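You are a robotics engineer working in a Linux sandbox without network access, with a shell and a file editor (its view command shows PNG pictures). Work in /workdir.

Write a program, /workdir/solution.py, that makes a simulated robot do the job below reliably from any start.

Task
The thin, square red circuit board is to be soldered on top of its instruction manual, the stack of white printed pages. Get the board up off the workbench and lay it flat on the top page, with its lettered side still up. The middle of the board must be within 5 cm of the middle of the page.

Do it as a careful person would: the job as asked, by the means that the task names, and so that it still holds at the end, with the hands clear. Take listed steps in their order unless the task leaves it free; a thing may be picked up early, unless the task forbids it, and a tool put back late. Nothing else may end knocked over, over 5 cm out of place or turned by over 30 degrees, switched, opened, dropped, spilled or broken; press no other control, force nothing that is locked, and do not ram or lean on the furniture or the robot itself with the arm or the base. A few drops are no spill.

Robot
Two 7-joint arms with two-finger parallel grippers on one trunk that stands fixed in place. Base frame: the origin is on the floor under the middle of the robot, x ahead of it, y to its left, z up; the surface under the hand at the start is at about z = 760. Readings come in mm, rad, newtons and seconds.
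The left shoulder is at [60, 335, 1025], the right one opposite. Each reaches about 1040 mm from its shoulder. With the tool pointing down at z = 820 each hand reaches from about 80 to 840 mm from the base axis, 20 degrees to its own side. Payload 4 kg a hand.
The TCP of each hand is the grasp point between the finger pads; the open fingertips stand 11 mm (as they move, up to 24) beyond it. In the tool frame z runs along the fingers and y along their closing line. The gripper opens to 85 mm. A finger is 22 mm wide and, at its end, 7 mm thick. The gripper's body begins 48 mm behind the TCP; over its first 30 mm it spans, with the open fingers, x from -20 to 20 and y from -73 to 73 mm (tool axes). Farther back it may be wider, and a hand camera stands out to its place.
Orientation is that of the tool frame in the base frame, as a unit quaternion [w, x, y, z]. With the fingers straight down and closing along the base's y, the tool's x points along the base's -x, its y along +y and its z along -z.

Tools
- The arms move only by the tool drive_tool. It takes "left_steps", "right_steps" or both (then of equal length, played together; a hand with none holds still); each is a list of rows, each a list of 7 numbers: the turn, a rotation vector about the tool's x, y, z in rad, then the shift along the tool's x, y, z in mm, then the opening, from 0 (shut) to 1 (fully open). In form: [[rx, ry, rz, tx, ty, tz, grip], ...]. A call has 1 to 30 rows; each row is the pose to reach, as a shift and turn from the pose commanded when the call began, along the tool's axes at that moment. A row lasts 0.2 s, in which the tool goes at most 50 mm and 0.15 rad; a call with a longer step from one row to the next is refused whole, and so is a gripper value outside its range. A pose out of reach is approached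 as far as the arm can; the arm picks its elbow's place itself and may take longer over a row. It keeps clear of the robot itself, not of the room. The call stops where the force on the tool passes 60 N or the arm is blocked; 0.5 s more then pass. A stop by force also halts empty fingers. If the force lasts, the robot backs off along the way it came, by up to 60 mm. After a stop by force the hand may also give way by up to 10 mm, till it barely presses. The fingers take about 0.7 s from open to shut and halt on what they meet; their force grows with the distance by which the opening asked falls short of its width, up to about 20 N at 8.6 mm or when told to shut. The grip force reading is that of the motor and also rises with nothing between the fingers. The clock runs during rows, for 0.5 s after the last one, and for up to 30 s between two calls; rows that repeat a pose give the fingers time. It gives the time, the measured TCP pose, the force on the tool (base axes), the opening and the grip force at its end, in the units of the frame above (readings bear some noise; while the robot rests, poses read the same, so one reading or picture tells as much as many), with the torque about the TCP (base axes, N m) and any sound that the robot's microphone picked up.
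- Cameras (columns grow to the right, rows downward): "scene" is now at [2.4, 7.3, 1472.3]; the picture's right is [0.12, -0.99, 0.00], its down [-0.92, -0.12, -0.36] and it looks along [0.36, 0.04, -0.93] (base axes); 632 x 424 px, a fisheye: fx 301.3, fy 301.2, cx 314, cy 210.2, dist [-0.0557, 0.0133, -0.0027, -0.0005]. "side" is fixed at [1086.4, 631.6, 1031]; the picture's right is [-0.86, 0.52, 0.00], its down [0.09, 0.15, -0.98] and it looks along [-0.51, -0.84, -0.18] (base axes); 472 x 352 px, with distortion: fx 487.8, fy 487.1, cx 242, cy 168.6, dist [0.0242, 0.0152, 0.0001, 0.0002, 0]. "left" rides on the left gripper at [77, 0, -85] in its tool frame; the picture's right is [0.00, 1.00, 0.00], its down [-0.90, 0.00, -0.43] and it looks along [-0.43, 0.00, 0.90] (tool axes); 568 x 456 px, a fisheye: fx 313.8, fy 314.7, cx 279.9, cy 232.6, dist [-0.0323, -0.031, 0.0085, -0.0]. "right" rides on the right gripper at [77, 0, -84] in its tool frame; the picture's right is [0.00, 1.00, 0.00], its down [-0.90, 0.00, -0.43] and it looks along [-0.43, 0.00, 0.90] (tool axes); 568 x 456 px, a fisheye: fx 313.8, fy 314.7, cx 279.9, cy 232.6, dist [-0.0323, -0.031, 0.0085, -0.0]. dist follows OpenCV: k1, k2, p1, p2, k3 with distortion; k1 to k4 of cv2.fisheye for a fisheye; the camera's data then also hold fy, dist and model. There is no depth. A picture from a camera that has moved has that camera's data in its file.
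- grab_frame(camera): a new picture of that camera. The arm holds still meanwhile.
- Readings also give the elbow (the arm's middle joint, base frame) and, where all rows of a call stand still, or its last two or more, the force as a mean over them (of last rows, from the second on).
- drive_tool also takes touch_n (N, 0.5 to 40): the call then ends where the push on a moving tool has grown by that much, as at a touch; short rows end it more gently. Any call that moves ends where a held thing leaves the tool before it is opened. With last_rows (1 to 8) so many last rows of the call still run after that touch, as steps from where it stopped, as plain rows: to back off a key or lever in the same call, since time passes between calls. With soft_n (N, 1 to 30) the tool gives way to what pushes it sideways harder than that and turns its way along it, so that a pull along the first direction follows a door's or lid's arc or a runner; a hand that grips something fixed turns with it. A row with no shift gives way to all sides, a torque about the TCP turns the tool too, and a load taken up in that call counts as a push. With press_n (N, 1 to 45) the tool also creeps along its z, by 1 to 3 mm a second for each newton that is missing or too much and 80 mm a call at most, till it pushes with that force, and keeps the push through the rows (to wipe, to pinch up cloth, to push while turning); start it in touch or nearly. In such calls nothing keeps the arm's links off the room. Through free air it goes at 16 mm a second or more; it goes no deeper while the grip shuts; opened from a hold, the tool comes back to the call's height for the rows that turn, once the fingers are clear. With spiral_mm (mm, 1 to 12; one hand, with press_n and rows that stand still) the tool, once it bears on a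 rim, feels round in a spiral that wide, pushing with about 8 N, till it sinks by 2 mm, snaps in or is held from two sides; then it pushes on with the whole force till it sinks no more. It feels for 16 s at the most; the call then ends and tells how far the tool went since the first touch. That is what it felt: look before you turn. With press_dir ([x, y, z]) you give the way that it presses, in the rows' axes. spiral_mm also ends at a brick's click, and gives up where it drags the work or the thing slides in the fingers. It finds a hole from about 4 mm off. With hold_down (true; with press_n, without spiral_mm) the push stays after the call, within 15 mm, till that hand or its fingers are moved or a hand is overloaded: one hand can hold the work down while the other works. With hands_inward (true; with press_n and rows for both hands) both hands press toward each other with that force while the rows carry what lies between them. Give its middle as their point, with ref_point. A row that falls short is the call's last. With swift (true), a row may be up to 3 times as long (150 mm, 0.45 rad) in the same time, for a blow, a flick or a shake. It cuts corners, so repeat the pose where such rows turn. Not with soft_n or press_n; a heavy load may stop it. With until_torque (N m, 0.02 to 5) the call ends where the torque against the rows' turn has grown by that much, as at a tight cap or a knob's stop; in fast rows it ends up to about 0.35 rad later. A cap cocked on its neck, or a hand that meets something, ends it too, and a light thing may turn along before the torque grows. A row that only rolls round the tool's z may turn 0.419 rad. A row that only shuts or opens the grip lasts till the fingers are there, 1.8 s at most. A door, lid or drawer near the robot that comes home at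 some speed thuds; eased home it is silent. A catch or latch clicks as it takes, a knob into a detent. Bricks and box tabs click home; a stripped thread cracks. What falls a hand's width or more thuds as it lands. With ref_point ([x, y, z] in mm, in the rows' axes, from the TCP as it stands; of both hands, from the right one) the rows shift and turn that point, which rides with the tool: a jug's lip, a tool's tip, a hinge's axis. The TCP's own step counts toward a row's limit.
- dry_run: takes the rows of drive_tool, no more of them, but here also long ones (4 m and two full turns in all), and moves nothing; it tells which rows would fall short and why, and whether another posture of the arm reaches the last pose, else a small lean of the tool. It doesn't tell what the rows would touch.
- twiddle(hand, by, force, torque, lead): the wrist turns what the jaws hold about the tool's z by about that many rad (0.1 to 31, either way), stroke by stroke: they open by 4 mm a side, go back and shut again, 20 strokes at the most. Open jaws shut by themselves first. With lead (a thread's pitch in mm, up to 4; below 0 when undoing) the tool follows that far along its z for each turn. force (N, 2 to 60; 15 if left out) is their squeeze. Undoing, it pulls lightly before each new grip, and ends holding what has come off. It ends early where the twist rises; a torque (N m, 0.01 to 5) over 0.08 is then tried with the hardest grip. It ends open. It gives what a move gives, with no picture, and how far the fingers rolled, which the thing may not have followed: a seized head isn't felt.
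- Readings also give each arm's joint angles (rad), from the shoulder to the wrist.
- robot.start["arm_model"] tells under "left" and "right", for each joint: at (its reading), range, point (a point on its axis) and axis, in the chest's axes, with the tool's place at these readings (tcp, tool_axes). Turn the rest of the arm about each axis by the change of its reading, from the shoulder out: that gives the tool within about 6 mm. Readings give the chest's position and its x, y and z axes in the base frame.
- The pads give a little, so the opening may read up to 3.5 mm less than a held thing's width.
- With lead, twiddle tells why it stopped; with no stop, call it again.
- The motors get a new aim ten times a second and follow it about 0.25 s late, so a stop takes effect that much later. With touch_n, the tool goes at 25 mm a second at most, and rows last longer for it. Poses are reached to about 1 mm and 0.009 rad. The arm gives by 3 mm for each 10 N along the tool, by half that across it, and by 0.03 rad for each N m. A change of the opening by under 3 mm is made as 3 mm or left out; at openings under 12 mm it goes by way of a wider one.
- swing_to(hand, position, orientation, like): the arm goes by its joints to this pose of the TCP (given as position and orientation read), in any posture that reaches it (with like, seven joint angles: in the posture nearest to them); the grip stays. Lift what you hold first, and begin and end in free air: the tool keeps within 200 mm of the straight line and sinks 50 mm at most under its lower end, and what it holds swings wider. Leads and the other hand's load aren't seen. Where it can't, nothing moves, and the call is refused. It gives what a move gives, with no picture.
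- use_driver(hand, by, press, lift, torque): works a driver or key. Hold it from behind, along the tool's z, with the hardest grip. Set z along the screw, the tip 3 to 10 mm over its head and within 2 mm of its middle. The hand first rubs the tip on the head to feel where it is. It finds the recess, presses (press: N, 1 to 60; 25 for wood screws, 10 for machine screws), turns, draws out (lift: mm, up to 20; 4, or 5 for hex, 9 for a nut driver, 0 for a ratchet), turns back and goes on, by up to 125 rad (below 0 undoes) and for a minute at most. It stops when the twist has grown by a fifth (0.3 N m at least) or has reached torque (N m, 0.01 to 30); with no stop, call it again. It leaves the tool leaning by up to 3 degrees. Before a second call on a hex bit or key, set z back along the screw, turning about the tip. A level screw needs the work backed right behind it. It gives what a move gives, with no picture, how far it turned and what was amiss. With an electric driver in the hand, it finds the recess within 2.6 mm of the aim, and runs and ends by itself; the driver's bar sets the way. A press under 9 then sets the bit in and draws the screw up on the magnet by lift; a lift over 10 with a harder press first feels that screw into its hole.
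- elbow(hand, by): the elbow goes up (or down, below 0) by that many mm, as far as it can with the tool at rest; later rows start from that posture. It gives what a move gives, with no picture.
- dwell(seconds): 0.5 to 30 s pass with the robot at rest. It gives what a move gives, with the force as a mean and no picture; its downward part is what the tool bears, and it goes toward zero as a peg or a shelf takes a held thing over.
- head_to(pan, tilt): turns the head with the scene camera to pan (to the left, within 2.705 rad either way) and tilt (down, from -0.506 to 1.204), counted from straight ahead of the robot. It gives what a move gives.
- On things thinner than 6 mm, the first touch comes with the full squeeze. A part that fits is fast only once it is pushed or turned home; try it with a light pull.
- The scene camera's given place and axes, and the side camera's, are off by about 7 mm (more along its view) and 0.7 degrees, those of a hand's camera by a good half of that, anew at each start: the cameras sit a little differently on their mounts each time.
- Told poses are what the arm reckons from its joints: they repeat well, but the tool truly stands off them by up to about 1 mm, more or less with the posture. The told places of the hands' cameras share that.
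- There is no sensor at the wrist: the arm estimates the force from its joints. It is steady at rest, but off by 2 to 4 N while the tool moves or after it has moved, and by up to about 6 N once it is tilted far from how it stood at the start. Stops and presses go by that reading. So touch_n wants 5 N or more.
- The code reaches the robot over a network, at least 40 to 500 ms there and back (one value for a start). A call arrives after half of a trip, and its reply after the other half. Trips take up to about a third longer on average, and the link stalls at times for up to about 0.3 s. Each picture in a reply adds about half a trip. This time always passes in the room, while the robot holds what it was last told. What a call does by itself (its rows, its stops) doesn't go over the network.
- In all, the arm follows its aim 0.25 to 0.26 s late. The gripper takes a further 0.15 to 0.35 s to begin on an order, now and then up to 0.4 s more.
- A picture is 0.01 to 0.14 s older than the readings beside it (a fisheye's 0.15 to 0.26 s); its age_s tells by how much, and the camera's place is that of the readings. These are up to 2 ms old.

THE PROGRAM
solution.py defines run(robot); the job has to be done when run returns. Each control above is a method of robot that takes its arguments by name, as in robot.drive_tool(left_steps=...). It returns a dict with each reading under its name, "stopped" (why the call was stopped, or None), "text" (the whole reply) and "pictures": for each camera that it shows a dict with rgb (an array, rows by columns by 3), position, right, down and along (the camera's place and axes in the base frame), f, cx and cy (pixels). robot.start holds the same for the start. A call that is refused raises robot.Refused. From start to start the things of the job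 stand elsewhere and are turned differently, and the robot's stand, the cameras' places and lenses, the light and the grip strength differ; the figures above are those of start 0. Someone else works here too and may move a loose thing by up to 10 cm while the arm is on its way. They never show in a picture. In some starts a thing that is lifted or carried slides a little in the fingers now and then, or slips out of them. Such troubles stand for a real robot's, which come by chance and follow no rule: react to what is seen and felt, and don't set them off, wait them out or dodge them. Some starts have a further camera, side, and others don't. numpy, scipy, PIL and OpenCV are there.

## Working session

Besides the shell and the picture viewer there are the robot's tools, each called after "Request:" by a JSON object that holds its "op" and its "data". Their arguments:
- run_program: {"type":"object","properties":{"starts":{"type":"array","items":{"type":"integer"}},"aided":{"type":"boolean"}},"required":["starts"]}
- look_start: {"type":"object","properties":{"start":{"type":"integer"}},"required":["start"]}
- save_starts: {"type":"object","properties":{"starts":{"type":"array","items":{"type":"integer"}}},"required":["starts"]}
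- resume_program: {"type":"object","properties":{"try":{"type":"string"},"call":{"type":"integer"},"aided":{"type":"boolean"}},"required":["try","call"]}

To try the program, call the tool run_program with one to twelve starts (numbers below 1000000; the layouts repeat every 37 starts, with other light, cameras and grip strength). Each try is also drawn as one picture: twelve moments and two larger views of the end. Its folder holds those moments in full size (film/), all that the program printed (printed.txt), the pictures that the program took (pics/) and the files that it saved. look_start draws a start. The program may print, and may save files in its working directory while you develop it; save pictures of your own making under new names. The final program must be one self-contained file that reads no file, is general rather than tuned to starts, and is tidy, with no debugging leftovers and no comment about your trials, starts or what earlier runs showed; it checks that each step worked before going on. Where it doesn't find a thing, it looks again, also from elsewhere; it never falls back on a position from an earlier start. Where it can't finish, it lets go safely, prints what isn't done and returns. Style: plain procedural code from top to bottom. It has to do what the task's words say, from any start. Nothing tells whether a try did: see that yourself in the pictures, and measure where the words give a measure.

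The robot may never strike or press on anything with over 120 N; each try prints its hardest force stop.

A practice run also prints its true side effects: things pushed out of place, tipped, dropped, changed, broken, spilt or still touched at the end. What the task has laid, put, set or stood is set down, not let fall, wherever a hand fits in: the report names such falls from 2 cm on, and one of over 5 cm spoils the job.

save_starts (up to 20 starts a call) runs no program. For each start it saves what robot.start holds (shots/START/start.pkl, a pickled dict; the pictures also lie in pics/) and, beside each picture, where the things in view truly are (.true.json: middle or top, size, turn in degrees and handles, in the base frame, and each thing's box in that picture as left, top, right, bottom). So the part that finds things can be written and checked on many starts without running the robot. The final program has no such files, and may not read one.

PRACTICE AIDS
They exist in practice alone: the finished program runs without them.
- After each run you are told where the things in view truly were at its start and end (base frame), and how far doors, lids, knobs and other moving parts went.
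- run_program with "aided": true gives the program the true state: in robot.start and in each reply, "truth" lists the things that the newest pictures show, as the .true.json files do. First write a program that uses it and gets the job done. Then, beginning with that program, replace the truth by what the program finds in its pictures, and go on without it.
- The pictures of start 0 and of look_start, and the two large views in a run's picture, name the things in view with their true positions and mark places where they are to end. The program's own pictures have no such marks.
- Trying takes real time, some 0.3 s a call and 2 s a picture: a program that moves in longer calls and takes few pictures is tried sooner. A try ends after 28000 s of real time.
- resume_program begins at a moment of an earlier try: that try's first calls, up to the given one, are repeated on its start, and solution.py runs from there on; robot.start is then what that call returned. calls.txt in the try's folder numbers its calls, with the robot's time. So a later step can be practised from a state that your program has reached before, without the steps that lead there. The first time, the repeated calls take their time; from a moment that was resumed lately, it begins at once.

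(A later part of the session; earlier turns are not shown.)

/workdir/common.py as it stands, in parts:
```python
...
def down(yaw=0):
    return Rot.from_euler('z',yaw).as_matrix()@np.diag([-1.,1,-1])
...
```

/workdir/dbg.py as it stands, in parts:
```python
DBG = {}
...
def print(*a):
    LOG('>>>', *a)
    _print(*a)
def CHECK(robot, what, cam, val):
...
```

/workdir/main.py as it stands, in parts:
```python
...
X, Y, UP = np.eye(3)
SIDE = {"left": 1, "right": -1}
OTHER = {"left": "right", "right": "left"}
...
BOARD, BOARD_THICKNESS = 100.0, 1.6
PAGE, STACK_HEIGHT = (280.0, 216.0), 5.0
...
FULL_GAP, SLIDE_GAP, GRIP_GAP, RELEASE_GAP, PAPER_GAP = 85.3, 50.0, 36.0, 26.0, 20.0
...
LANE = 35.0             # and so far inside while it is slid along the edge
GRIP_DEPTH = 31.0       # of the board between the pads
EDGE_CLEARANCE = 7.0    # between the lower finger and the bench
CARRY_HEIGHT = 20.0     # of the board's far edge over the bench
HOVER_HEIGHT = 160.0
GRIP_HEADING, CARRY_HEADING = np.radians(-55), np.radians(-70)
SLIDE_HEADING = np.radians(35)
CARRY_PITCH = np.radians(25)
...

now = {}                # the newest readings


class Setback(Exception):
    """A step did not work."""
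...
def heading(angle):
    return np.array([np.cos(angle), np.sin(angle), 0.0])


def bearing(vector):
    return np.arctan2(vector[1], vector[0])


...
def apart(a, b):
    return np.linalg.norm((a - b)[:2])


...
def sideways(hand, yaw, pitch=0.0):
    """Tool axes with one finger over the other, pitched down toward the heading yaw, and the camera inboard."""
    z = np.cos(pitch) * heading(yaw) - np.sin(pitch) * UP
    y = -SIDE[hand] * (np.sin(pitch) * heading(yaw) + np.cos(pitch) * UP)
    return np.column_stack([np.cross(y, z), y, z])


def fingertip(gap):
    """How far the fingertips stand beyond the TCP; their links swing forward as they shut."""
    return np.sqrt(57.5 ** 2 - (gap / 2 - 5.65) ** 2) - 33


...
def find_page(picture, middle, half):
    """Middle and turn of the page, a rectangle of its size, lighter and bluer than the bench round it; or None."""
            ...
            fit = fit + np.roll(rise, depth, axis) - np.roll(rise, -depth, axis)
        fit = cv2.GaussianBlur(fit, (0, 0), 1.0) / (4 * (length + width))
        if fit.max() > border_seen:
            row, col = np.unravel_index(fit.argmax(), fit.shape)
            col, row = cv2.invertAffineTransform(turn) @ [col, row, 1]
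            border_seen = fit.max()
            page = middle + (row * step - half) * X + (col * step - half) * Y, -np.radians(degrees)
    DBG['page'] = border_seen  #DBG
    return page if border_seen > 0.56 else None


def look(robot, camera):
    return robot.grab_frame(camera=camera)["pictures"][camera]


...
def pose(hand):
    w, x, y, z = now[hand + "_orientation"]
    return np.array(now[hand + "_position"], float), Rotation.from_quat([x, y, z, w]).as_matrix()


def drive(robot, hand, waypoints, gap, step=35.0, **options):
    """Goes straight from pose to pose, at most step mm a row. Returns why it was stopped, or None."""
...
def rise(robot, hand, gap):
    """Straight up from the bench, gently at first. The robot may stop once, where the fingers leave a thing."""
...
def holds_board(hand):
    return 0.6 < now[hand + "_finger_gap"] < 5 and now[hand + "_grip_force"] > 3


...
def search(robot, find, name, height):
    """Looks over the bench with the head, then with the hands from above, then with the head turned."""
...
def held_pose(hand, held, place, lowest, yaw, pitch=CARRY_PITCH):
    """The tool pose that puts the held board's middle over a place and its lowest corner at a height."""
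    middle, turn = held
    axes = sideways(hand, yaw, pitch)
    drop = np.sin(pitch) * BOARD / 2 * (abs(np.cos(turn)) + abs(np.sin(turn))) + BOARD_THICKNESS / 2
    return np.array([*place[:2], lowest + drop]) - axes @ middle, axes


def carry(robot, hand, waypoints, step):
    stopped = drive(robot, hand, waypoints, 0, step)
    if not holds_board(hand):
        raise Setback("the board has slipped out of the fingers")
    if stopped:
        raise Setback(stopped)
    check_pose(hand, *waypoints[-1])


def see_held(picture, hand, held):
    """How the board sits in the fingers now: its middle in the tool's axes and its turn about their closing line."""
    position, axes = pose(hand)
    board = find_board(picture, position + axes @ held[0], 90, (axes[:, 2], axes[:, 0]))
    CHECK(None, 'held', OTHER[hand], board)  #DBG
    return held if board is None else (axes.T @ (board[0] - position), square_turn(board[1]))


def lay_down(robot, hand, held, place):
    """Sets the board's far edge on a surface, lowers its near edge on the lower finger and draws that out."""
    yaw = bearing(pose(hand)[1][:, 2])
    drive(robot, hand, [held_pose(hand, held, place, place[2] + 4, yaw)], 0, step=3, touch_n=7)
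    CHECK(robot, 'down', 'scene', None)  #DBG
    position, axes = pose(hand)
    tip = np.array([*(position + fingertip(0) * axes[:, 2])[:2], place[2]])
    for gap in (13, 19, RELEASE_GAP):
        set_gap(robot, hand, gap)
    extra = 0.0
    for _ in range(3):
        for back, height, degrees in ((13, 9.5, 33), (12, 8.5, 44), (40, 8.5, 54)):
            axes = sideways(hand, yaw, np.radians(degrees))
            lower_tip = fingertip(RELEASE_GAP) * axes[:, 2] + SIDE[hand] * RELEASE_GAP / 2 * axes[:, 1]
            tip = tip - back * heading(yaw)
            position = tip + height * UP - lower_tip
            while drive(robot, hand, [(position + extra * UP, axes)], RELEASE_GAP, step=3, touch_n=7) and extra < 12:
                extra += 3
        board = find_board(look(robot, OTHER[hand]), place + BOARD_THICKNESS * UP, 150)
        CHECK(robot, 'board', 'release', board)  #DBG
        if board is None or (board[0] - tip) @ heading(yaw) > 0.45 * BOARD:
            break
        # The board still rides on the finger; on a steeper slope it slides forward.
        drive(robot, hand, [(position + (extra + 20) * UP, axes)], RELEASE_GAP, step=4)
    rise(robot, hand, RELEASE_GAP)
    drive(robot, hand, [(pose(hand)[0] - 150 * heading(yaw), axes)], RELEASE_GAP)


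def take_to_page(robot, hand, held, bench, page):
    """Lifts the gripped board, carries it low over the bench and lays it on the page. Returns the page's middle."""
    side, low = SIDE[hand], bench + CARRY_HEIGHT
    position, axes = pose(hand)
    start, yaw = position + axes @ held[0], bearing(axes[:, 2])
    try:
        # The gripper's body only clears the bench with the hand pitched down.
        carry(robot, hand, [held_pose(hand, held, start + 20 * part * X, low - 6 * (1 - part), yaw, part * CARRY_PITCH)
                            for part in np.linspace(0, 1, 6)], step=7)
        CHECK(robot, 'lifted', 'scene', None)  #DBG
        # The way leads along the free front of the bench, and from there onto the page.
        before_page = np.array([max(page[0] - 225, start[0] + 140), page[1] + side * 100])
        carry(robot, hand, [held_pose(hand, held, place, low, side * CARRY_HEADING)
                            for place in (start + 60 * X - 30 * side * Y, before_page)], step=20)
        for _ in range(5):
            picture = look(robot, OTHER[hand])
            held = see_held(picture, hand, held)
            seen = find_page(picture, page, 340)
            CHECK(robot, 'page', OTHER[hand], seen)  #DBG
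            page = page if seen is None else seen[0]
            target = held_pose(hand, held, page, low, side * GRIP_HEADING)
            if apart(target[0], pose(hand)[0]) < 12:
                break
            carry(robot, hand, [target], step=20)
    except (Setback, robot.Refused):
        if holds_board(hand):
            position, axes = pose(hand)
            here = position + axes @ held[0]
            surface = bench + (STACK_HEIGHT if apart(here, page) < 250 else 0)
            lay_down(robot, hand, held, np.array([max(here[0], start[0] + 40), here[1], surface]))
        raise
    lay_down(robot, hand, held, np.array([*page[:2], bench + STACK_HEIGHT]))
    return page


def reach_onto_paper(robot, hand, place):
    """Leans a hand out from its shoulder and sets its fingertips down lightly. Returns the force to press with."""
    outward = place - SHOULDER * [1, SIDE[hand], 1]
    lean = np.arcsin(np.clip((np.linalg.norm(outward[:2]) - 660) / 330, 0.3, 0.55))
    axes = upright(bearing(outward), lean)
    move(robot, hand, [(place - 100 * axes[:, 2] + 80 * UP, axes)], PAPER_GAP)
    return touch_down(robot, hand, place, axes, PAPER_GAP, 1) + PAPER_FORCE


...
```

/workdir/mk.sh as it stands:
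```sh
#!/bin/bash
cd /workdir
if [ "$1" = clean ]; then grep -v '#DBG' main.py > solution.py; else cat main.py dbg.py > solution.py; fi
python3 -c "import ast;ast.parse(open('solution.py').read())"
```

```bash
cd /workdir && cp main.py main_v7.py && python3 - <<'E'
s=open('main.py').read()
def rep(a,b):
    global s
    assert s.count(a)==1,a
    s=s.replace(a,b)
rep("""    return page if border_seen > 0.56 else None
""","""    # Loose sheets that have shifted spoil the outline, so less of it will do where the page was just seen.
    if border_seen < 0.38 or (border_seen < 0.56 and not any(apart(page[0], place) < 80 for place in page_sightings)):
        return None
    page_sightings.append(page[0])
    return page
""")
rep("""now = {}                # the newest readings
""","""now = {}                # the newest readings
page_sightings = []     # where the page has been seen in this run
""")
rep("((13, 9.5, 33), (12, 8.5, 44), (40, 8.5, 54))","((13, 9.5, 33), (12, 8.5, 43), (40, 8.5, 46))")
rep("""    rise(robot, hand, RELEASE_GAP)
    drive(robot, hand, [(pose(hand)[0] - 150 * heading(yaw), axes)], RELEASE_GAP)
""","""    axes = sideways(hand, yaw, CARRY_PITCH)
    drive(robot, hand, [(pose(hand)[0] + 25 * UP - 15 * heading(yaw), axes)], RELEASE_GAP, step=6)
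    rise(robot, hand, RELEASE_GAP)
    drive(robot, hand, [(pose(hand)[0] - 130 * heading(yaw), axes)], RELEASE_GAP)
""")
old=s[s.index("def take_to_page("):s.index("def reach_onto_paper(")]
new='''def take_to_page(robot, hand, held, bench, page):
    """Lifts the gripped board, carries it low over the bench and lays it on the page. Returns the page's middle."""
    side, low = SIDE[hand], bench + CARRY_HEIGHT
    start, yaw = held_place(hand, held)
    # The way leads along the free front of the bench, and from there onto the page.
    lane = start + 60 * X - 30 * side * Y
    before_page = np.array([max(page[0] - 225, start[0] + 140), page[1] + side * 100, lane[2]])
    try:
        # The gripper's body only clears the bench with the hand pitched down.
        carry(robot, hand, [held_pose(hand, held, start + 20 * part * X, low - 6 * (1 - part), yaw, part * CARRY_PITCH)
                            for part in np.linspace(0, 1, 6)], step=7)
        CHECK(robot, 'lifted', 'scene', None)  #DBG
        carry(robot, hand, [held_pose(hand, held, place, low, side * CARRY_HEADING)
                            for place in (lane, (lane + 2 * before_page) / 3)], step=20)
        carry(robot, hand, [held_pose(hand, held, before_page, low, side * CARRY_HEADING)], step=20)
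        for _ in range(20):
            picture = look(robot, OTHER[hand])
            held = see_held(picture, hand, held)
            seen = find_page(picture, page, 340)
            CHECK(robot, 'page', OTHER[hand], seen)  #DBG
            page = page if seen is None else seen[0]
            here, yaw = held_place(hand, held)
            if apart(here, page) < 12:
                break
            if fingertip(0) + BOARD / 2 - held[0][2] < LEAST_GRIP_DEPTH:
                raise Setback("the board has slid too far out of the fingers")
            # A board that slips would drag the loose sheets along, so it is checked after each short stretch.
            part = min(1.0, STRETCH / apart(here, page))
            yaw += part * (side * GRIP_HEADING - yaw)
            carry(robot, hand, [held_pose(hand, held, here + part * (page - here), low, yaw)], step=12)
    except (Setback, robot.Refused):
        if holds_board(hand):
            here = held_place(hand, held)[0]
            place, height = (here, bench + STACK_HEIGHT) if apart(here, page) < 150 else ((here + lane) / 2, bench)
            lay_down(robot, hand, held, np.array([*place[:2], height]))
        raise
    lay_down(robot, hand, held, np.array([*page[:2], bench + STACK_HEIGHT]))
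    return page


'''
s=s.replace(old,new)
rep('''def carry(robot, hand, waypoints, step):''','''def held_place(hand, held):
    """Where the held board's middle is, and the hand's heading."""
    position, axes = pose(hand)
    return position + axes @ held[0], bearing(axes[:, 2])


def carry(robot, hand, waypoints, step):''')
rep("""GRIP_DEPTH = 31.0       # of the board between the pads
""","""GRIP_DEPTH = 31.0       # of the board between the pads
LEAST_GRIP_DEPTH = 12.0
""")
rep("""HOVER_HEIGHT = 160.0
""","""STRETCH = 35.0          # so far at a time it is carried over the page
HOVER_HEIGHT = 160.0
""")
open('main.py','w').write(s)
E
./mk.sh; awk 'length>120 && !/#DBG/' main.py
```

```text
(no output)
```

Request:
{"op": "run_program", "data": {"starts": [132,135,25,7,14,12,121,128], "aided": true}}

```text
start 132: the program ran to its end; ended at 258 s after 128 calls; force stops 0; side effects: none; picture: runs/021_start132/film.png
truly, at the start (base frame, mm): heater board middle [508.0, 57.0, 761.0], turned 86.0 degrees; stack of printed pages middle [795.0, 41.0, 762.0], turned -178.0 degrees; tweezers middle [502.0, 492.0, 765.0], turned -90.0 degrees; tweezer leg middle [498.0, 483.0, 765.0], turned to -0.0 degrees (shut 0.0, open 4.0); black test lead middle [680.0, 408.0, 766.0]; red test lead middle [699.0, 416.0, 768.0]; black parts tray middle [700.0, 250.0, 768.0], turned -90.0 degrees; three-pin header middle [689.0, 225.0, 766.0], turned 31.0 degrees; brass wool tip cleaner middle [685.0, -295.0, 781.0], turned -90.0 degrees; piece of solder wire middle [705.0, -95.0, 760.0], turned -2.0 degrees; iron rest middle [740.0, -215.0, 793.0], turned -90.0 degrees; solder wick reel middle [683.0, -406.0, 764.0], turned -80.0 degrees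; black test probe middle [815.0, 350.0, 766.0], turned 180.0 degrees; red test probe middle [815.0, 385.0, 766.0], turned 180.0 degrees; solder reel middle [771.0, -141.0, 774.0], turned -168.0 degrees; multimeter dial middle [822.0, 480.0, 798.0], turned to 0.0 degrees (shut 0.0, open 135.0)
truly, at the end (base frame, mm): heater board middle [798.0, 40.0, 766.0], turned 124.0 degrees; stack of printed pages middle [796.0, 40.0, 762.0], turned -178.0 degrees; three-pin header middle [689.0, 225.0, 766.0], turned 31.0 degrees; two-pin header middle [686.0, 273.0, 766.0], turned -43.0 degrees; black parts tray middle [700.0, 250.0, 768.0], turned -90.0 degrees; black test lead middle [680.0, 408.0, 766.0]; red test lead middle [699.0, 416.0, 768.0]; black test probe middle [815.0, 350.0, 766.0], turned 180.0 degrees; red test probe middle [815.0, 385.0, 766.0], turned 180.0 degrees; near crocodile clip middle [912.0, 173.0, 844.0], turned to -0.0 degrees (shut -70.0, open 70.0); instruction page middle [794.0, 38.0, 765.0], its own corners [[930.0, 151.0, 765.0], [650.0, 141.0, 765.0], [659.0, -75.0, 765.0], [938.0, -64.0, 765.0]], 100% lying open; piece of solder wire middle [705.0, -95.0, 760.0], turned -2.0 degrees; instruction page middle [801.0, 37.0, 765.0], its own corners [[937.0, 149.0, 765.0], [657.0, 140.0, 765.0], [664.0, -76.0, 765.0], [944.0, -66.0, 765.0]], 100% lying open; near arm link middle [917.0, 185.0, 822.0], turned to -0.0 degrees (shut -60.0, open 60.0); solder reel middle [771.0, -141.0, 774.0], turned -168.0 degrees; iron rest middle [740.0, -215.0, 793.0], turned -90.0 degrees
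truly, parts that move: tweezer leg turns from 0 (shut) to 4 (open) degrees: -0 at the start, -0 to -0 on the way, -0 at the end; multimeter dial turns from 0 (shut) to 135 (open) degrees: 0 at the start, 0 to 0 on the way, 0 at the end; hot plate switch slides from 0 (shut) to 12 (open) mm: 0 at the start, 0 to 0 on the way, 0 at the end; near crocodile clip turns from -70 (shut) to 70 (open) degrees: -0 at the start, -0 to -0 on the way, -0 at the end; near arm link turns from -60 (shut) to 60 (open) degrees: -0 at the start, -0 to -0 on the way, -0 at the end; cross bar turns from -90 (shut) to 90 (open) degrees: 0 at the start, 0 to 0 on the way, 0 at the end; magnifier arm turns from -50 (shut) to 50 (open) degrees: -0 at the start, -0 to -0 on the way, -0 at the end
Setback: the board has slid too far out of the fingers
The board lies on the middle of the top page.

start 135: the program ran to its end; ended at 124 s after 84 calls; force stops 0; side effects: none; picture: runs/021_start135/film.png
truly, at the start (base frame, mm): heater board middle [481.0, -171.0, 761.0], turned -2.0 degrees; stack of printed pages middle [845.0, -10.0, 762.0], turned -178.0 degrees; brass wool tip cleaner middle [735.0, -345.0, 781.0], turned -90.0 degrees; solder wick reel middle [733.0, -456.0, 764.0], turned -80.0 degrees; iron rest middle [790.0, -265.0, 793.0], turned -90.0 degrees; flux jar lid middle [750.0, -570.0, 792.0], turned -90.0 degrees; piece of solder wire middle [755.0, -145.0, 760.0], turned -2.0 degrees; flux jar middle [750.0, -570.0, 777.0], turned -90.0 degrees; hot plate switch middle [726.0, -640.0, 812.0], slid to 0.0 (shut 0.0, open 12.0); solder reel middle [821.0, -191.0, 774.0], turned -168.0 degrees; black parts tray middle [750.0, 200.0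, 768.0], turned -90.0 degrees; three-pin header middle [761.0, 197.0, 766.0], turned -6.0 degrees; tweezer leg middle [548.0, 432.0, 765.0], turned to -0.0 degrees (shut 0.0, open 4.0); tweezers middle [552.0, 442.0, 765.0], turned -90.0 degrees
truly, at the end (base frame, mm): heater board middle [847.0, -4.0, 766.0], turned -35.0 degrees; stack of printed pages middle [845.0, -10.0, 762.0], turned -178.0 degrees; piece of solder wire middle [755.0, -145.0, 760.0], turned -2.0 degrees; iron rest middle [790.0, -265.0, 793.0], turned -90.0 degrees; solder reel middle [821.0, -191.0, 774.0], turned -168.0 degrees; brass wool tip cleaner middle [735.0, -345.0, 781.0], turned -90.0 degrees; instruction page middle [843.0, -10.0, 765.0], its own corners [[979.0, 102.0, 765.0], [700.0, 93.0, 765.0], [707.0, -123.0, 765.0], [986.0, -113.0, 765.0]], 100% lying open; instruction page middle [850.0, -12.0, 765.0], its own corners [[986.0, 100.0, 765.0], [707.0, 93.0, 765.0], [713.0, -123.0, 765.0], [992.0, -116.0, 765.0]], 100% lying open; three-pin header middle [739.0, 175.0, 766.0], turned 31.0 degrees; solder wick reel middle [733.0, -456.0, 764.0], turned -80.0 degrees; three-pin header middle [761.0, 197.0, 766.0], turned -6.0 degrees; black parts tray middle [750.0, 200.0, 768.0], turned -90.0 degrees; two-pin header middle [736.0, 223.0, 766.0], turned -43.0 degrees; two-pin header middle [761.0, 226.0, 766.0], turned -80.0 degrees; soldering iron middle [970.0, -234.0, 771.0], turned -90.0 degrees; near crocodile clip middle [962.0, 123.0, 844.0], turned to -0.0 degrees (shut -70.0, open 70.0)
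truly, parts that move: hot plate switch slides from 0 (shut) to 12 (open) mm: 0 at the start, 0 to 0 on the way, 0 at the end; tweezer leg turns from 0 (shut) to 4 (open) degrees: -0 at the start, -0 to -0 on the way, -0 at the end; hot plate dial turns from 0 (shut) to 240 (open) degrees: 0 at the start, 0 to 0 on the way, 0 at the end; near crocodile clip turns from -70 (shut) to 70 (open) degrees: -0 at the start, -0 to -0 on the way, -0 at the end; near arm link turns from -60 (shut) to 60 (open) degrees: -0 at the start, -0 to -0 on the way, -0 at the end
The board lies on the middle of the top page.

start 25: the program ran to its end; ended at 130 s after 80 calls; force stops 0; side effects: none; picture: runs/021_start25/film.png
truly, at the start (base frame, mm): heater board middle [483.0, 145.0, 761.0], turned -55.0 degrees; stack of printed pages middle [745.0, -10.0, 762.0], turned -178.0 degrees; black test lead middle [630.0, 358.0, 766.0]; red test lead middle [649.0, 366.0, 768.0]; tweezers middle [452.0, 442.0, 765.0], turned -90.0 degrees; tweezer leg middle [448.0, 432.0, 765.0], turned to -0.0 degrees (shut 0.0, open 4.0); black parts tray middle [650.0, 200.0, 768.0], turned -90.0 degrees; piece of solder wire middle [655.0, -145.0, 760.0], turned -2.0 degrees; three-pin header middle [661.0, 197.0, 766.0], turned -6.0 degrees; three-pin header middle [639.0, 175.0, 766.0], turned 31.0 degrees; black test probe middle [765.0, 300.0, 766.0], turned 180.0 degrees; red test probe middle [765.0, 335.0, 766.0], turned 180.0 degrees; iron rest middle [690.0, -265.0, 793.0], turned -90.0 degrees; multimeter dial middle [772.0, 430.0, 798.0], turned to 0.0 degrees (shut 0.0, open 135.0); solder reel middle [721.0, -191.0, 774.0], turned -168.0 degrees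; brass wool tip cleaner middle [635.0, -345.0, 781.0], turned -90.0 degrees
truly, at the end (base frame, mm): heater board middle [711.0, -5.0, 766.0], turned -64.0 degrees; stack of printed pages middle [745.0, -10.0, 762.0], turned -178.0 degrees; tweezers middle [452.0, 442.0, 765.0], turned -90.0 degrees; tweezer leg middle [448.0, 432.0, 765.0], turned to -0.0 degrees (shut 0.0, open 4.0); brass wool tip cleaner middle [635.0, -345.0, 781.0], turned -90.0 degrees; black test lead middle [630.0, 358.0, 766.0]; red test lead middle [649.0, 366.0, 768.0]; solder wick reel middle [633.0, -456.0, 764.0], turned -80.0 degrees; iron rest middle [690.0, -265.0, 793.0], turned -90.0 degrees; black parts tray middle [650.0, 200.0, 768.0], turned -90.0 degrees; three-pin header middle [639.0, 175.0, 766.0], turned 31.0 degrees; three-pin header middle [661.0, 197.0, 766.0], turned -6.0 degrees; two-pin header middle [664.0, 175.0, 766.0], turned -90.0 degrees; flux jar lid middle [650.0, -570.0, 792.0], turned -90.0 degrees; piece of solder wire middle [655.0, -145.0, 760.0], turned -2.0 degrees; red test probe middle [765.0, 335.0, 766.0], turned 180.0 degrees
truly, parts that move: tweezer leg turns from 0 (shut) to 4 (open) degrees: -0 at the start, -0 to -0 on the way, -0 at the end; multimeter dial turns from 0 (shut) to 135 (open) degrees: 0 at the start, 0 to 0 on the way, 0 at the end; hot plate switch slides from 0 (shut) to 12 (open) mm: 0 at the start, 0 to 0 on the way, 0 at the end; near clip jaw turns from 0 (shut) to 22 (open) degrees: -0 at the start, -0 to -0 on the way, -0 at the end; near crocodile clip turns from -70 (shut) to 70 (open) degrees: -0 at the start, -0 to -0 on the way, -0 at the end; near arm link turns from -60 (shut) to 60 (open) degrees: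 -0 at the start, -0 to -0 on the way, -0 at the end; cross bar turns from -90 (shut) to 90 (open) degrees: 0 at the start, 0 to 0 on the way, 0 at the end
Setback: the board has slid too far out of the fingers
The board lies on the middle of the top page.

start 7: the program ran to its end; ended at 133 s after 86 calls; force stops 0; side effects: none; picture: runs/021_start7/film.png
truly, at the start (base frame, mm): heater board middle [481.0, 180.0, 761.0], turned 17.0 degrees; stack of printed pages middle [745.0, -10.0, 762.0], turned -178.0 degrees; two-pin header middle [636.0, 223.0, 766.0], turned -43.0 degrees; two-pin header middle [661.0, 226.0, 766.0], turned -80.0 degrees; black test lead middle [630.0, 358.0, 766.0]; black parts tray middle [650.0, 200.0, 768.0], turned -90.0 degrees; three-pin header middle [661.0, 197.0, 766.0], turned -6.0 degrees; three-pin header middle [639.0, 175.0, 766.0], turned 31.0 degrees; red test lead middle [649.0, 366.0, 768.0]; two-pin header middle [664.0, 175.0, 766.0], turned -90.0 degrees; piece of solder wire middle [655.0, -145.0, 760.0], turned -2.0 degrees; black test probe middle [765.0, 300.0, 766.0], turned 180.0 degrees; red test probe middle [765.0, 335.0, 766.0], turned 180.0 degrees; tweezers middle [452.0, 442.0, 765.0], turned -90.0 degrees; tweezer leg middle [448.0, 432.0, 765.0], turned to -0.0 degrees (shut 0.0, open 4.0); iron rest middle [690.0, -265.0, 793.0], turned -90.0 degrees
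truly, at the end (base frame, mm): heater board middle [742.0, -2.0, 766.0], turned 25.0 degrees; stack of printed pages middle [745.0, -10.0, 762.0], turned -178.0 degrees; three-pin header middle [639.0, 175.0, 766.0], turned 31.0 degrees; black parts tray middle [650.0, 200.0, 768.0], turned -90.0 degrees; black test lead middle [630.0, 358.0, 766.0]; red test lead middle [649.0, 366.0, 768.0]; black test probe middle [765.0, 300.0, 766.0], turned 180.0 degrees; red test probe middle [765.0, 335.0, 766.0], turned 180.0 degrees; instruction page middle [741.0, -8.0, 765.0], its own corners [[878.0, 103.0, 765.0], [599.0, 96.0, 765.0], [604.0, -120.0, 765.0], [883.0, -113.0, 765.0]], 100% lying open; near crocodile clip middle [862.0, 123.0, 844.0], turned to -0.0 degrees (shut -70.0, open 70.0); instruction page middle [747.0, -10.0, 765.0], its own corners [[885.0, 101.0, 765.0], [606.0, 95.0, 765.0], [610.0, -121.0, 765.0], [889.0, -115.0, 765.0]], 100% lying open; piece of solder wire middle [655.0, -145.0, 760.0], turned -2.0 degrees; near arm link middle [867.0, 135.0, 822.0], turned to -0.0 degrees (shut -60.0, open 60.0); solder reel middle [721.0, -191.0, 774.0], turned -168.0 degrees; tweezers middle [452.0, 442.0, 765.0], turned -90.0 degrees; tweezer leg middle [448.0, 432.0, 765.0], turned to -0.0 degrees (shut 0.0, open 4.0)
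truly, parts that move: tweezer leg turns from 0 (shut) to 4 (open) degrees: -0 at the start, -0 to -0 on the way, -0 at the end; near crocodile clip turns from -70 (shut) to 70 (open) degrees: -0 at the start, -0 to -0 on the way, -0 at the end; near arm link turns from -60 (shut) to 60 (open) degrees: -0 at the start, -0 to -0 on the way, -0 at the end; cross bar turns from -90 (shut) to 90 (open) degrees: 0 at the start, 0 to 0 on the way, 0 at the end; magnifier arm turns from -50 (shut) to 50 (open) degrees: -0 at the start, -0 to -0 on the way, -0 at the end; multimeter dial turns from 0 (shut) to 135 (open) degrees: 0 at the start, 0 to 0 on the way, 0 at the end
The board lies on the middle of the top page.

start 14: the program ran to its end; ended at 107 s after 75 calls; force stops 0; side effects: none; picture: runs/021_start14/film.png
truly, at the start (base frame, mm): heater board middle [537.0, 202.0, 761.0], turned -92.0 degrees; stack of printed pages middle [722.0, -10.0, 762.0], turned -1.0 degrees; piece of solder wire middle [705.0, -145.0, 760.0], turned -2.0 degrees; tweezer leg middle [498.0, 432.0, 765.0], turned to -0.0 degrees (shut 0.0, open 4.0); tweezers middle [502.0, 442.0, 765.0], turned -90.0 degrees; instruction page middle [718.0, -6.0, 765.0], its own corners [[577.0, -112.0, 765.0], [856.0, -117.0, 765.0], [860.0, 99.0, 765.0], [580.0, 104.0, 765.0]], 100% lying open; instruction page middle [725.0, -8.0, 765.0], its own corners [[584.0, -115.0, 765.0], [863.0, -117.0, 765.0], [865.0, 98.0, 765.0], [586.0, 101.0, 765.0]], 100% lying open; iron rest middle [740.0, -265.0, 793.0], turned -90.0 degrees; brass wool tip cleaner middle [685.0, -345.0, 781.0], turned -90.0 degrees; solder reel middle [771.0, -191.0, 774.0], turned -168.0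 degrees; black test lead middle [680.0, 358.0, 766.0]; three-pin header middle [689.0, 175.0, 766.0], turned 31.0 degrees; red test lead middle [699.0, 366.0, 768.0]; black parts tray middle [700.0, 200.0, 768.0], turned -90.0 degrees; three-pin header middle [711.0, 197.0, 766.0], turned -6.0 degrees; solder wick reel middle [683.0, -456.0, 764.0], turned -80.0 degrees
truly, at the end (base frame, mm): heater board middle [721.0, -11.0, 766.0], turned -57.0 degrees; stack of printed pages middle [722.0, -10.0, 762.0], turned -1.0 degrees; black parts tray middle [700.0, 200.0, 768.0], turned -90.0 degrees; three-pin header middle [711.0, 197.0, 766.0], turned -6.0 degrees; black test lead middle [680.0, 358.0, 766.0]; red test lead middle [699.0, 366.0, 768.0]; instruction page middle [719.0, -7.0, 765.0], its own corners [[578.0, -113.0, 765.0], [857.0, -117.0, 765.0], [860.0, 99.0, 765.0], [581.0, 103.0, 765.0]], 100% lying open; instruction page middle [725.0, -8.0, 765.0], its own corners [[585.0, -115.0, 765.0], [864.0, -118.0, 765.0], [866.0, 98.0, 765.0], [587.0, 101.0, 765.0]], 100% lying open; tweezers middle [502.0, 442.0, 765.0], turned -90.0 degrees; tweezer leg middle [498.0, 432.0, 765.0], turned to -0.0 degrees (shut 0.0, open 4.0); black test probe middle [815.0, 300.0, 766.0], turned 180.0 degrees; piece of solder wire middle [705.0, -145.0, 760.0], turned -2.0 degrees; red test probe middle [815.0, 335.0, 766.0], turned 180.0 degrees; near crocodile clip middle [912.0, 123.0, 844.0], turned to -0.0 degrees (shut -70.0, open 70.0); solder reel middle [771.0, -191.0, 774.0], turned -168.0 degrees; near clip jaw middle [916.0, 119.0, 855.0], turned to -0.0 degrees (shut 0.0, open 22.0)
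truly, parts that move: tweezer leg turns from 0 (shut) to 4 (open) degrees: -0 at the start, -0 to -0 on the way, -0 at the end; multimeter dial turns from 0 (shut) to 135 (open) degrees: 0 at the start, 0 to 0 on the way, 0 at the end; hot plate switch slides from 0 (shut) to 12 (open) mm: 0 at the start, 0 to 0 on the way, 0 at the end; near clip jaw turns from 0 (shut) to 22 (open) degrees: -0 at the start, -0 to -0 on the way, -0 at the end; near crocodile clip turns from -70 (shut) to 70 (open) degrees: -0 at the start, -0 to -0 on the way, -0 at the end; near arm link turns from -60 (shut) to 60 (open) degrees: -0 at the start, -0 to -0 on the way, -0 at the end; cross bar turns from -90 (shut) to 90 (open) degrees: 0 at the start, 0 to 0 on the way, 0 at the end
The board lies on the middle of the top page.

start 12: the program ran to its end; ended at 112 s after 68 calls; force stops 0; side effects: none; picture: runs/021_start12/film.png
truly, at the start (base frame, mm): heater board middle [491.0, -181.0, 761.0], turned 128.0 degrees; stack of printed pages middle [795.0, 41.0, 762.0], turned -178.0 degrees; three-pin header middle [689.0, 225.0, 766.0], turned 31.0 degrees; two-pin header middle [686.0, 273.0, 766.0], turned -43.0 degrees; black parts tray middle [700.0, 250.0, 768.0], turned -90.0 degrees; two-pin header middle [714.0, 225.0, 766.0], turned -90.0 degrees; three-pin header middle [711.0, 247.0, 766.0], turned -6.0 degrees; two-pin header middle [711.0, 276.0, 766.0], turned -80.0 degrees; brass wool tip cleaner middle [685.0, -295.0, 781.0], turned -90.0 degrees; black test lead middle [680.0, 408.0, 766.0]; solder wick reel middle [683.0, -406.0, 764.0], turned -80.0 degrees; iron rest middle [740.0, -215.0, 793.0], turned -90.0 degrees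; instruction page middle [792.0, 39.0, 765.0], its own corners [[927.0, 152.0, 765.0], [648.0, 141.0, 765.0], [657.0, -75.0, 765.0], [936.0, -64.0, 765.0]], 100% lying open; red test lead middle [699.0, 416.0, 768.0]; instruction page middle [799.0, 37.0, 765.0], its own corners [[935.0, 150.0, 765.0], [655.0, 141.0, 765.0], [663.0, -75.0, 765.0], [942.0, -66.0, 765.0]], 100% lying open; piece of solder wire middle [705.0, -95.0, 760.0], turned -2.0 degrees
truly, at the end (base frame, mm): heater board middle [791.0, 44.0, 766.0], turned 150.0 degrees; stack of printed pages middle [795.0, 41.0, 762.0], turned -178.0 degrees; piece of solder wire middle [705.0, -95.0, 760.0], turned -2.0 degrees; iron rest middle [740.0, -215.0, 793.0], turned -90.0 degrees; brass wool tip cleaner middle [685.0, -295.0, 781.0], turned -90.0 degrees; solder reel middle [771.0, -141.0, 774.0], turned -168.0 degrees; instruction page middle [793.0, 39.0, 765.0], its own corners [[928.0, 153.0, 765.0], [649.0, 141.0, 765.0], [658.0, -74.0, 765.0], [937.0, -63.0, 765.0]], 100% lying open; three-pin header middle [689.0, 225.0, 766.0], turned 31.0 degrees; instruction page middle [799.0, 38.0, 765.0], its own corners [[935.0, 151.0, 765.0], [656.0, 141.0, 765.0], [663.0, -75.0, 765.0], [943.0, -65.0, 765.0]], 100% lying open; two-pin header middle [714.0, 225.0, 766.0], turned -90.0 degrees; solder wick reel middle [683.0, -406.0, 764.0], turned -80.0 degrees; three-pin header middle [711.0, 247.0, 766.0], turned -6.0 degrees; black parts tray middle [700.0, 250.0, 768.0], turned -90.0 degrees; two-pin header middle [686.0, 273.0, 766.0], turned -43.0 degrees; near clip jaw middle [916.0, 170.0, 855.0], turned to -0.0 degrees (shut 0.0, open 22.0); two-pin header middle [711.0, 276.0, 766.0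], turned -80.0 degrees
truly, parts that move: tweezer leg turns from 0 (shut) to 4 (open) degrees: -0 at the start, -0 to -0 on the way, -0 at the end; hot plate switch slides from 0 (shut) to 12 (open) mm: 0 at the start, 0 to 0 on the way, 0 at the end; near clip jaw turns from 0 (shut) to 22 (open) degrees: -0 at the start, -0 to -0 on the way, -0 at the end; near crocodile clip turns from -70 (shut) to 70 (open) degrees: -0 at the start, -0 to -0 on the way, -0 at the end; near arm link turns from -60 (shut) to 60 (open) degrees: -0 at the start, -0 to -0 on the way, -0 at the end
The board lies on the middle of the top page.

start 121: the program ran to its end; ended at 120 s after 80 calls; force stops 0; side effects: none; picture: runs/021_start121/film.png
truly, at the start (base frame, mm): heater board middle [498.0, -24.0, 761.0], turned -22.0 degrees; stack of printed pages middle [845.0, -59.0, 762.0], turned -178.0 degrees; three-pin header middle [739.0, 125.0, 766.0], turned 31.0 degrees; black parts tray middle [750.0, 150.0, 768.0], turned -90.0 degrees; three-pin header middle [761.0, 147.0, 766.0], turned -6.0 degrees; tweezer leg middle [548.0, 383.0, 765.0], turned to -0.0 degrees (shut 0.0, open 4.0); tweezers middle [552.0, 392.0, 765.0], turned -90.0 degrees; black test lead middle [730.0, 308.0, 766.0]; red test lead middle [749.0, 316.0, 768.0]; piece of solder wire middle [755.0, -195.0, 760.0], turned -2.0 degrees; brass wool tip cleaner middle [735.0, -395.0, 781.0], turned -90.0 degrees; iron rest middle [790.0, -315.0, 793.0], turned -90.0 degrees; black test probe middle [865.0, 250.0, 766.0], turned 180.0 degrees; red test probe middle [865.0, 285.0, 766.0], turned 180.0 degrees; instruction page middle [842.0, -61.0, 765.0], its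 own corners [[977.0, 52.0, 765.0], [698.0, 41.0, 765.0], [707.0, -175.0, 765.0], [986.0, -164.0, 765.0]], 100% lying open; instruction page middle [849.0, -63.0, 765.0], its own corners [[985.0, 50.0, 765.0], [705.0, 41.0, 765.0], [713.0, -175.0, 765.0], [992.0, -166.0, 765.0]], 100% lying open
truly, at the end (base frame, mm): heater board middle [850.0, -55.0, 766.0], turned -36.0 degrees; stack of printed pages middle [845.0, -59.0, 762.0], turned -178.0 degrees; piece of solder wire middle [755.0, -195.0, 760.0], turned -2.0 degrees; iron rest middle [790.0, -315.0, 793.0], turned -90.0 degrees; brass wool tip cleaner middle [735.0, -395.0, 781.0], turned -90.0 degrees; solder reel middle [821.0, -241.0, 774.0], turned -168.0 degrees; instruction page middle [844.0, -60.0, 765.0], its own corners [[980.0, 52.0, 765.0], [701.0, 43.0, 765.0], [707.0, -173.0, 765.0], [987.0, -164.0, 765.0]], 100% lying open; instruction page middle [850.0, -62.0, 765.0], its own corners [[987.0, 49.0, 765.0], [708.0, 43.0, 765.0], [713.0, -173.0, 765.0], [992.0, -166.0, 765.0]], 100% lying open; solder wick reel middle [733.0, -506.0, 764.0], turned -80.0 degrees; three-pin header middle [739.0, 125.0, 766.0], turned 31.0 degrees; black parts tray middle [750.0, 150.0, 768.0], turned -90.0 degrees; three-pin header middle [761.0, 147.0, 766.0], turned -6.0 degrees; two-pin header middle [736.0, 173.0, 766.0], turned -43.0 degrees; soldering iron middle [970.0, -284.0, 771.0], turned -90.0 degrees; two-pin header middle [761.0, 176.0, 766.0], turned -80.0 degrees; near crocodile clip middle [962.0, 73.0, 844.0], turned to -0.0 degrees (shut -70.0, open 70.0)
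truly, parts that move: tweezer leg turns from 0 (shut) to 4 (open) degrees: -0 at the start, -0 to -0 on the way, -0 at the end; multimeter dial turns from 0 (shut) to 135 (open) degrees: 0 at the start, 0 to 0 on the way, 0 at the end; hot plate switch slides from 0 (shut) to 12 (open) mm: 0 at the start, 0 to 0 on the way, 0 at the end; near crocodile clip turns from -70 (shut) to 70 (open) degrees: -0 at the start, -0 to -0 on the way, -0 at the end; near arm link turns from -60 (shut) to 60 (open) degrees: -0 at the start, -0 to -0 on the way, -0 at the end
The board lies on the middle of the top page.

start 128: the program ran to its end; ended at 136 s after 79 calls; force stops 0; side effects: none; picture: runs/021_start128/film.png
truly, at the start (base frame, mm): heater board middle [571.0, -15.0, 761.0], turned 172.0 degrees; stack of printed pages middle [845.0, -10.0, 762.0], turned -178.0 degrees; three-pin header middle [739.0, 175.0, 766.0], turned 31.0 degrees; black parts tray middle [750.0, 200.0, 768.0], turned -90.0 degrees; three-pin header middle [761.0, 197.0, 766.0], turned -6.0 degrees; tweezer leg middle [548.0, 432.0, 765.0], turned to -0.0 degrees (shut 0.0, open 4.0); tweezers middle [552.0, 442.0, 765.0], turned -90.0 degrees; brass wool tip cleaner middle [735.0, -345.0, 781.0], turned -90.0 degrees; black test lead middle [730.0, 358.0, 766.0]; piece of solder wire middle [755.0, -145.0, 760.0], turned -2.0 degrees; red test lead middle [749.0, 366.0, 768.0]; iron rest middle [790.0, -265.0, 793.0], turned -90.0 degrees; solder wick reel middle [733.0, -456.0, 764.0], turned -80.0 degrees; black test probe middle [865.0, 300.0, 766.0], turned 180.0 degrees; instruction page middle [842.0, -11.0, 765.0], its own corners [[977.0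, 102.0, 765.0], [698.0, 91.0, 765.0], [707.0, -125.0, 765.0], [986.0, -114.0, 765.0]], 100% lying open; instruction page middle [849.0, -13.0, 765.0], its own corners [[985.0, 100.0, 765.0], [705.0, 90.0, 765.0], [713.0, -125.0, 765.0], [992.0, -116.0, 765.0]], 100% lying open
truly, at the end (base frame, mm): heater board middle [847.0, -13.0, 766.0], turned 145.0 degrees; stack of printed pages middle [845.0, -10.0, 762.0], turned -178.0 degrees; piece of solder wire middle [755.0, -145.0, 760.0], turned -2.0 degrees; iron rest middle [790.0, -265.0, 793.0], turned -90.0 degrees; brass wool tip cleaner middle [735.0, -345.0, 781.0], turned -90.0 degrees; solder reel middle [821.0, -191.0, 774.0], turned -168.0 degrees; instruction page middle [843.0, -10.0, 765.0], its own corners [[980.0, 101.0, 765.0], [701.0, 95.0, 765.0], [706.0, -121.0, 765.0], [985.0, -115.0, 765.0]], 100% lying open; instruction page middle [849.0, -11.0, 765.0], its own corners [[987.0, 99.0, 765.0], [708.0, 94.0, 765.0], [712.0, -122.0, 765.0], [991.0, -116.0, 765.0]], 100% lying open; solder wick reel middle [733.0, -456.0, 764.0], turned -80.0 degrees; three-pin header middle [739.0, 175.0, 766.0], turned 31.0 degrees; two-pin header middle [764.0, 175.0, 766.0], turned -90.0 degrees; three-pin header middle [761.0, 197.0, 766.0], turned -6.0 degrees; black parts tray middle [750.0, 200.0, 768.0], turned -90.0 degrees; two-pin header middle [736.0, 223.0, 766.0], turned -43.0 degrees; soldering iron middle [970.0, -234.0, 771.0], turned -90.0 degrees; two-pin header middle [761.0, 226.0, 766.0], turned -80.0 degrees
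truly, parts that move: tweezer leg turns from 0 (shut) to 4 (open) degrees: -0 at the start, -0 to -0 on the way, -0 at the end; hot plate switch slides from 0 (shut) to 12 (open) mm: 0 at the start, 0 to 0 on the way, 0 at the end; near crocodile clip turns from -70 (shut) to 70 (open) degrees: -0 at the start, -0 to -0 on the way, -0 at the end; hot plate dial turns from 0 (shut) to 240 (open) degrees: 0 at the start, 0 to 0 on the way, 0 at the end; near arm link turns from -60 (shut) to 60 (open) degrees: -0 at the start, -0 to -0 on the way, -0 at the end
The board lies on the middle of the top page.
```

```bash
cd /workdir && cat > inhand.py <<'E'
import glob,re,sys
for d in sorted(glob.glob('runs/'+sys.argv[1]+'*')):
    try: L=open(d+'/log.txt').read().split('\n')
    except: continue
    out=[]
    for l in L:
        m=re.search(r"# (lifted|held|down).*'inhand': array\(\[([^\]]*)\]",l)
        if m:
            v=[float(x) for x in m.group(2).split(',')]
            t=re.search(r"err \[([^\]]*)\] (-?[\d.]+)",l)
            out.append(f"{m.group(1)[0]}({v[0]:.0f},{v[2]:.0f}{','+t.group(2) if t else ''})")
        if '>>> Setback' in l: out.append('['+l[13:45]+']')
        if 'out of reach' in l: out.append('REACH')
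    if out: print(d[5:],' '.join(out))
E
python3 inhand.py 021; sed -n '/# lifted/,$p' runs/021_start25/log.txt | grep '#\|>>>' | tail -12 | cut -c1-230 | sed 's/\.0\b//g'; for s in 121 128 135; do sed -n '/# down/,$p' runs/021_start$s/log.txt | grep drive | tail -7 | cut -c1-170 | sed 's/\.0\b//g; s/ F \[[^]]*\]//'; done
```

```text
021_start12 l(-27,44) h(-23,53,6.8) h(-23,54,6.8) h(-24,53,6.8) h(-24,54,6.9) h(-23,54,6.6) h(-24,54,6.8) h(-23,54,7.3) d(-23,54)
021_start121 l(-24,44) h(-24,44,-0.1) h(-24,44,-0.0) h(-24,44,-0.0) h(-24,44,0.0) h(-24,46,1.9) h(-24,47,2.2) h(-23,47,1.7) h(-24,47,1.8) h(-23,47,1.8) d(-21,51)
021_start128 l(-24,44) h(-24,43,-0.0) h(-23,43,-0.0) h(-24,43,-0.0) h(-24,44,0.8) h(-24,44,0.0) h(-23,44,0.5) h(-24,44,0.0) h(-23,44,0.3) d(-24,44)
021_start132 l(-24,42) h(-22,70,-0.0) d(-22,70) [the board has slid too far out o] l(-22,43) h(-22,42,-0.0) h(-22,42,0.0) h(-21,47,2.8) h(-21,48,2.9) h(-21,47,2.7) h(-21,48,2.5) h(-22,48,2.7) h(-21,47,2.4) d(-21,47)
021_start135 l(-23,45) h(-22,45,2.0) h(-22,45,2.0) h(-22,46,1.9) h(-22,46,1.9) h(-23,46,2.0) h(-23,45,2.2) h(-23,46,1.7) h(-22,46,2.0) d(-23,45)
021_start14 l(-25,43) h(-25,44,0.0) h(-22,51,4.8) h(-23,51,5.4) h(-23,51,4.7) h(-23,51,4.5) h(-23,51,4.1) h(-23,52,4.6) d(-23,50)
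021_start25 l(-25,44) h(-23,51,5.1) h(-23,52,5.5) h(-24,51,5.4) h(-23,51,5.5) h(-24,52,5.5) h(-24,52,5.4) h(-22,59,10.4) d(-21,59) [the board has slid too far out o]
021_start7 l(-24,42) h(-24,42,-0.6) h(-23,42,-0.0) h(-22,47,1.4) h(-22,47,3.5) h(-21,48,3.6) h(-22,47,3.2) h(-20,53,7.3) h(-20,55,8.5) d(-20,55)
   # page right err [ 1.7 -5.1  3. ] true [745, -10, 762] -178 [[742, -11], [749, -13]] {'page': 0.83, 'inhand': array([-23.6,   0.1,  51.6])}
   # held right err [ 2.8 -2.7 -2.2] 5.4 true [680, 15, 805] -64 25 {'fill': 0.62, 'size': 100.24, 'inhand': array([-23.5,  -0.4,  51.7])}
   # page right err [ 1.7 -5.1  3. ] true [745, -10, 762] -178 [[742, -11], [749, -13]] {'page': 0.84, 'inhand': array([-23.5,  -0.4,  51.7])}
   # held right err [ 3.1 -3.6 -2.7] 10.4 true [714, -6, 803] -67 25 {'fill': 0.66, 'size': 100.43, 'inhand': array([-21.5,  -0.5,  58.9])}
   # page right err [ 1.7 -5.1  3. ] true [745, -10, 762] -178 [[742, -11], [749, -13]] {'page': 0.86, 'inhand': array([-21.5,  -0.5,  58.9])}
   # down scene None {'inhand': array([-20.7,  -0.1,  59. ])} ([713, -6, 796], -67, 25, [771, 821])
   # board release err [ 1.7 -4.5  0.4] -2 true [711, -5, 766] -64 0 {'fill': 0.71, 'size': 98.87}
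>>> Setback: the board has slid too far out of the fingers
   # setback scene None {} ([711, -5, 766], -64, 0, [765, 767])
   # board scene err [ 3.1  1.  -4.4] 0 true [711, -5, 766] -64 0 {'fill': 0.76, 'size': 98.3}
   # page scene err [-2.5  2.8  3. ] true [745, -10, 762] -178 [] {'page': 0.99}
>>> The board lies on the middle of the top page.
72 drive r 5 {'touch_n': 7} t 107.6 [803.9, -84.3, 799.1] g 26.1 0.4 q [-0.1, 1.2, -0.4, 1.3, -1.3, 0.5, -2.5] ez 1183  
73 drive r 6 {'touch_n': 7} t 109.6 [797.8, -91.5, 799] g 26.1 0 q [0, 1.1, -0.1, 1.2, -1.1, 0.6, -2.9] ez 1216  
74 drive r 13 {'touch_n': 7} t 112.9 [776.9, -122.1, 799.4] g 26.1 0.1 q [0, 1.1, -0.1, 1.3, -1.1, 0.6, -2.9] ez 1234  
76 drive r 7 {} t 115.5 [768, -134.5, 824.1] g 26.1 0.1 q [-0.4, 1.2, -0.6, 1.4, -1.4, 0.5, -2.2] ez 1180  
77 drive r 4 {} t 117 [768, -134.3, 839.2] g 26.1 0.1 q [-0.4, 1.2, -0.6, 1.5, -1.4, 0.5, -2.2] ez 1193  
78 drive r 3 {} t 118.2 [767.3, -134.3, 920.3] g 26.1 0.1 q [-0.4, 1, -0.5, 1.5, -1.3, 0.6, -2.5] ez 1256  
79 drive r 4 {} t 119.9 [692.2, -240, 919.7] g 26.1 0.1 q [-0.6, 0.9, -0.6, 1.7, -1.3, 0.7, -2.3] ez 1280  
71 drive r 5 {'touch_n': 7} t 122.4 [803.2, -32.7, 798.8] g 25.8 0 q [-0.1, 1.2, -0.4, 1.2, -1.3, 0.4, -2.6] ez 1178  
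72 drive r 6 {'touch_n': 7} t 124.4 [798.7, -40.8, 799.9] g 25.8 0.6 q [0.1, 1.1, -0.1, 1.1, -1.1, 0.5, -3] ez 1210  
73 drive r 13 {'touch_n': 7} t 127.8 [775.6, -70.6, 799.7] g 25.8 0.1 q [0.1, 1.1, -0.1, 1.3, -1.1, 0.5, -3] ez 1232  
75 drive r 7 {} t 130.6 [767.7, -83.6, 824.5] g 25.8 0.1 q [-0.3, 1.2, -0.7, 1.5, -1.5, 0.4, -2.1] ez 1170  
76 drive r 4 {} t 132.3 [767.1, -83.6, 838.7] g 25.8 0 q [-0.3, 1.2, -0.7, 1.5, -1.5, 0.4, -2.1] ez 1182  
77 drive r 3 {} t 133.7 [767.8, -83.9, 920.4] g 25.8 0.1 q [-0.3, 1, -0.6, 1.5, -1.4, 0.4, -2.4] ez 1251  
78 drive r 4 {} t 135.7 [693.7, -191.5, 919.9] g 25.8 0.2 q [-0.6, 0.9, -0.6, 1.7, -1.4, 0.6, -2.3] ez 1276  
76 drive r 5 {'touch_n': 7} t 111.5 [802.9, -31, 799.2] g 26.1 0.2 q [-0.1, 1.2, -0.4, 1.2, -1.3, 0.4, -2.6] ez 1177  
77 drive r 7 {'touch_n': 7} t 113.6 [797.2, -38.6, 800] g 26.1 0.2 q [0.1, 1.1, -0.1, 1.2, -1.1, 0.5, -3] ez 1211  
78 drive r 13 {'touch_n': 7} t 116.9 [775.8, -68.5, 800.6] g 26.1 0 q [0.1, 1.1, -0.1, 1.3, -1.1, 0.5, -3] ez 1231  
80 drive r 7 {} t 119.2 [767.8, -81.4, 825] g 26.1 0 q [-0.3, 1.2, -0.7, 1.5, -1.6, 0.4, -2.1] ez 1168  
81 drive r 4 {} t 120.7 [767.7, -80.6, 839.4] g 26.1 0.2 q [-0.3, 1.2, -0.7, 1.5, -1.5, 0.4, -2.1] ez 1182  
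82 drive r 3 {} t 122 [767.7, -82.1, 920.1] g 26.1 0.1 q [-0.3, 1, -0.6, 1.5, -1.4, 0.4, -2.4] ez 1248  
83 drive r 4 {} t 123.4 [693.4, -188.9, 920.4] g 26.1 0 q [-0.6, 0.9, -0.6, 1.7, -1.4, 0.6, -2.2] ez 1277  
```

```bash
cd /workdir && sed -i 's/^GRIP_DEPTH = 31.0 /GRIP_DEPTH = 33.0 /; s/^LEAST_GRIP_DEPTH = 12.0/LEAST_GRIP_DEPTH = 10.0 # below which the board would droop/' main.py && sed -i 's/^LEAST_GRIP_DEPTH = 10.0 # below/LEAST_DEPTH = 10.0      # below/; s/LEAST_GRIP_DEPTH/LEAST_DEPTH/' main.py && sed -n 15,42p main.py && cp main.py main_v8.py && ./mk.sh
```

```text
# Lengths are in mm. Headings are those of the left hand; the right hand mirrors them.
BOARD, BOARD_THICKNESS = 100.0, 1.6
PAGE, STACK_HEIGHT = (280.0, 216.0), 5.0
BENCH_HEIGHT = 760.0
SHOULDER = np.array([60.0, 335.0, 1025.0])
FULL_GAP, SLIDE_GAP, GRIP_GAP, RELEASE_GAP, PAPER_GAP = 85.3, 50.0, 36.0, 26.0, 20.0
GRIP_SPOT = 405.0       # so far to its own side an arm has room to hold its hand level at the edge
INSET = 12.0            # the board's middle stays so far inside the edge
LANE = 35.0             # and so far inside while it is slid along the edge
GRIP_DEPTH = 33.0       # of the board between the pads
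LEAST_DEPTH = 10.0      # below which the board would droop
EDGE_CLEARANCE = 7.0    # between the lower finger and the bench
CARRY_HEIGHT = 20.0     # of the board's far edge over the bench
STRETCH = 35.0          # so far at a time it is carried over the page
HOVER_HEIGHT = 160.0
GRIP_HEADING, CARRY_HEADING = np.radians(-55), np.radians(-70)
SLIDE_HEADING = np.radians(35)
CARRY_PITCH = np.radians(25)
HEAD_TILT = 0.95
UPRIGHT_POSTURE = [-0.5, 0.45, -0.7, 1.5, 0.3, 1.25, 2.1]
LEVEL_POSTURE = [-1.6, 1.12, -0.2, 2.07, -0.7, 1.42, -1.65]
SLIDE_FORCE, PAPER_FORCE = 10.0, 3.5
AIM = 32.0              # the board counts as on the page's middle within this distance
ATTEMPTS = 10
LOST_TOUCH = "left the tool"

now = {}                # the newest readings
```

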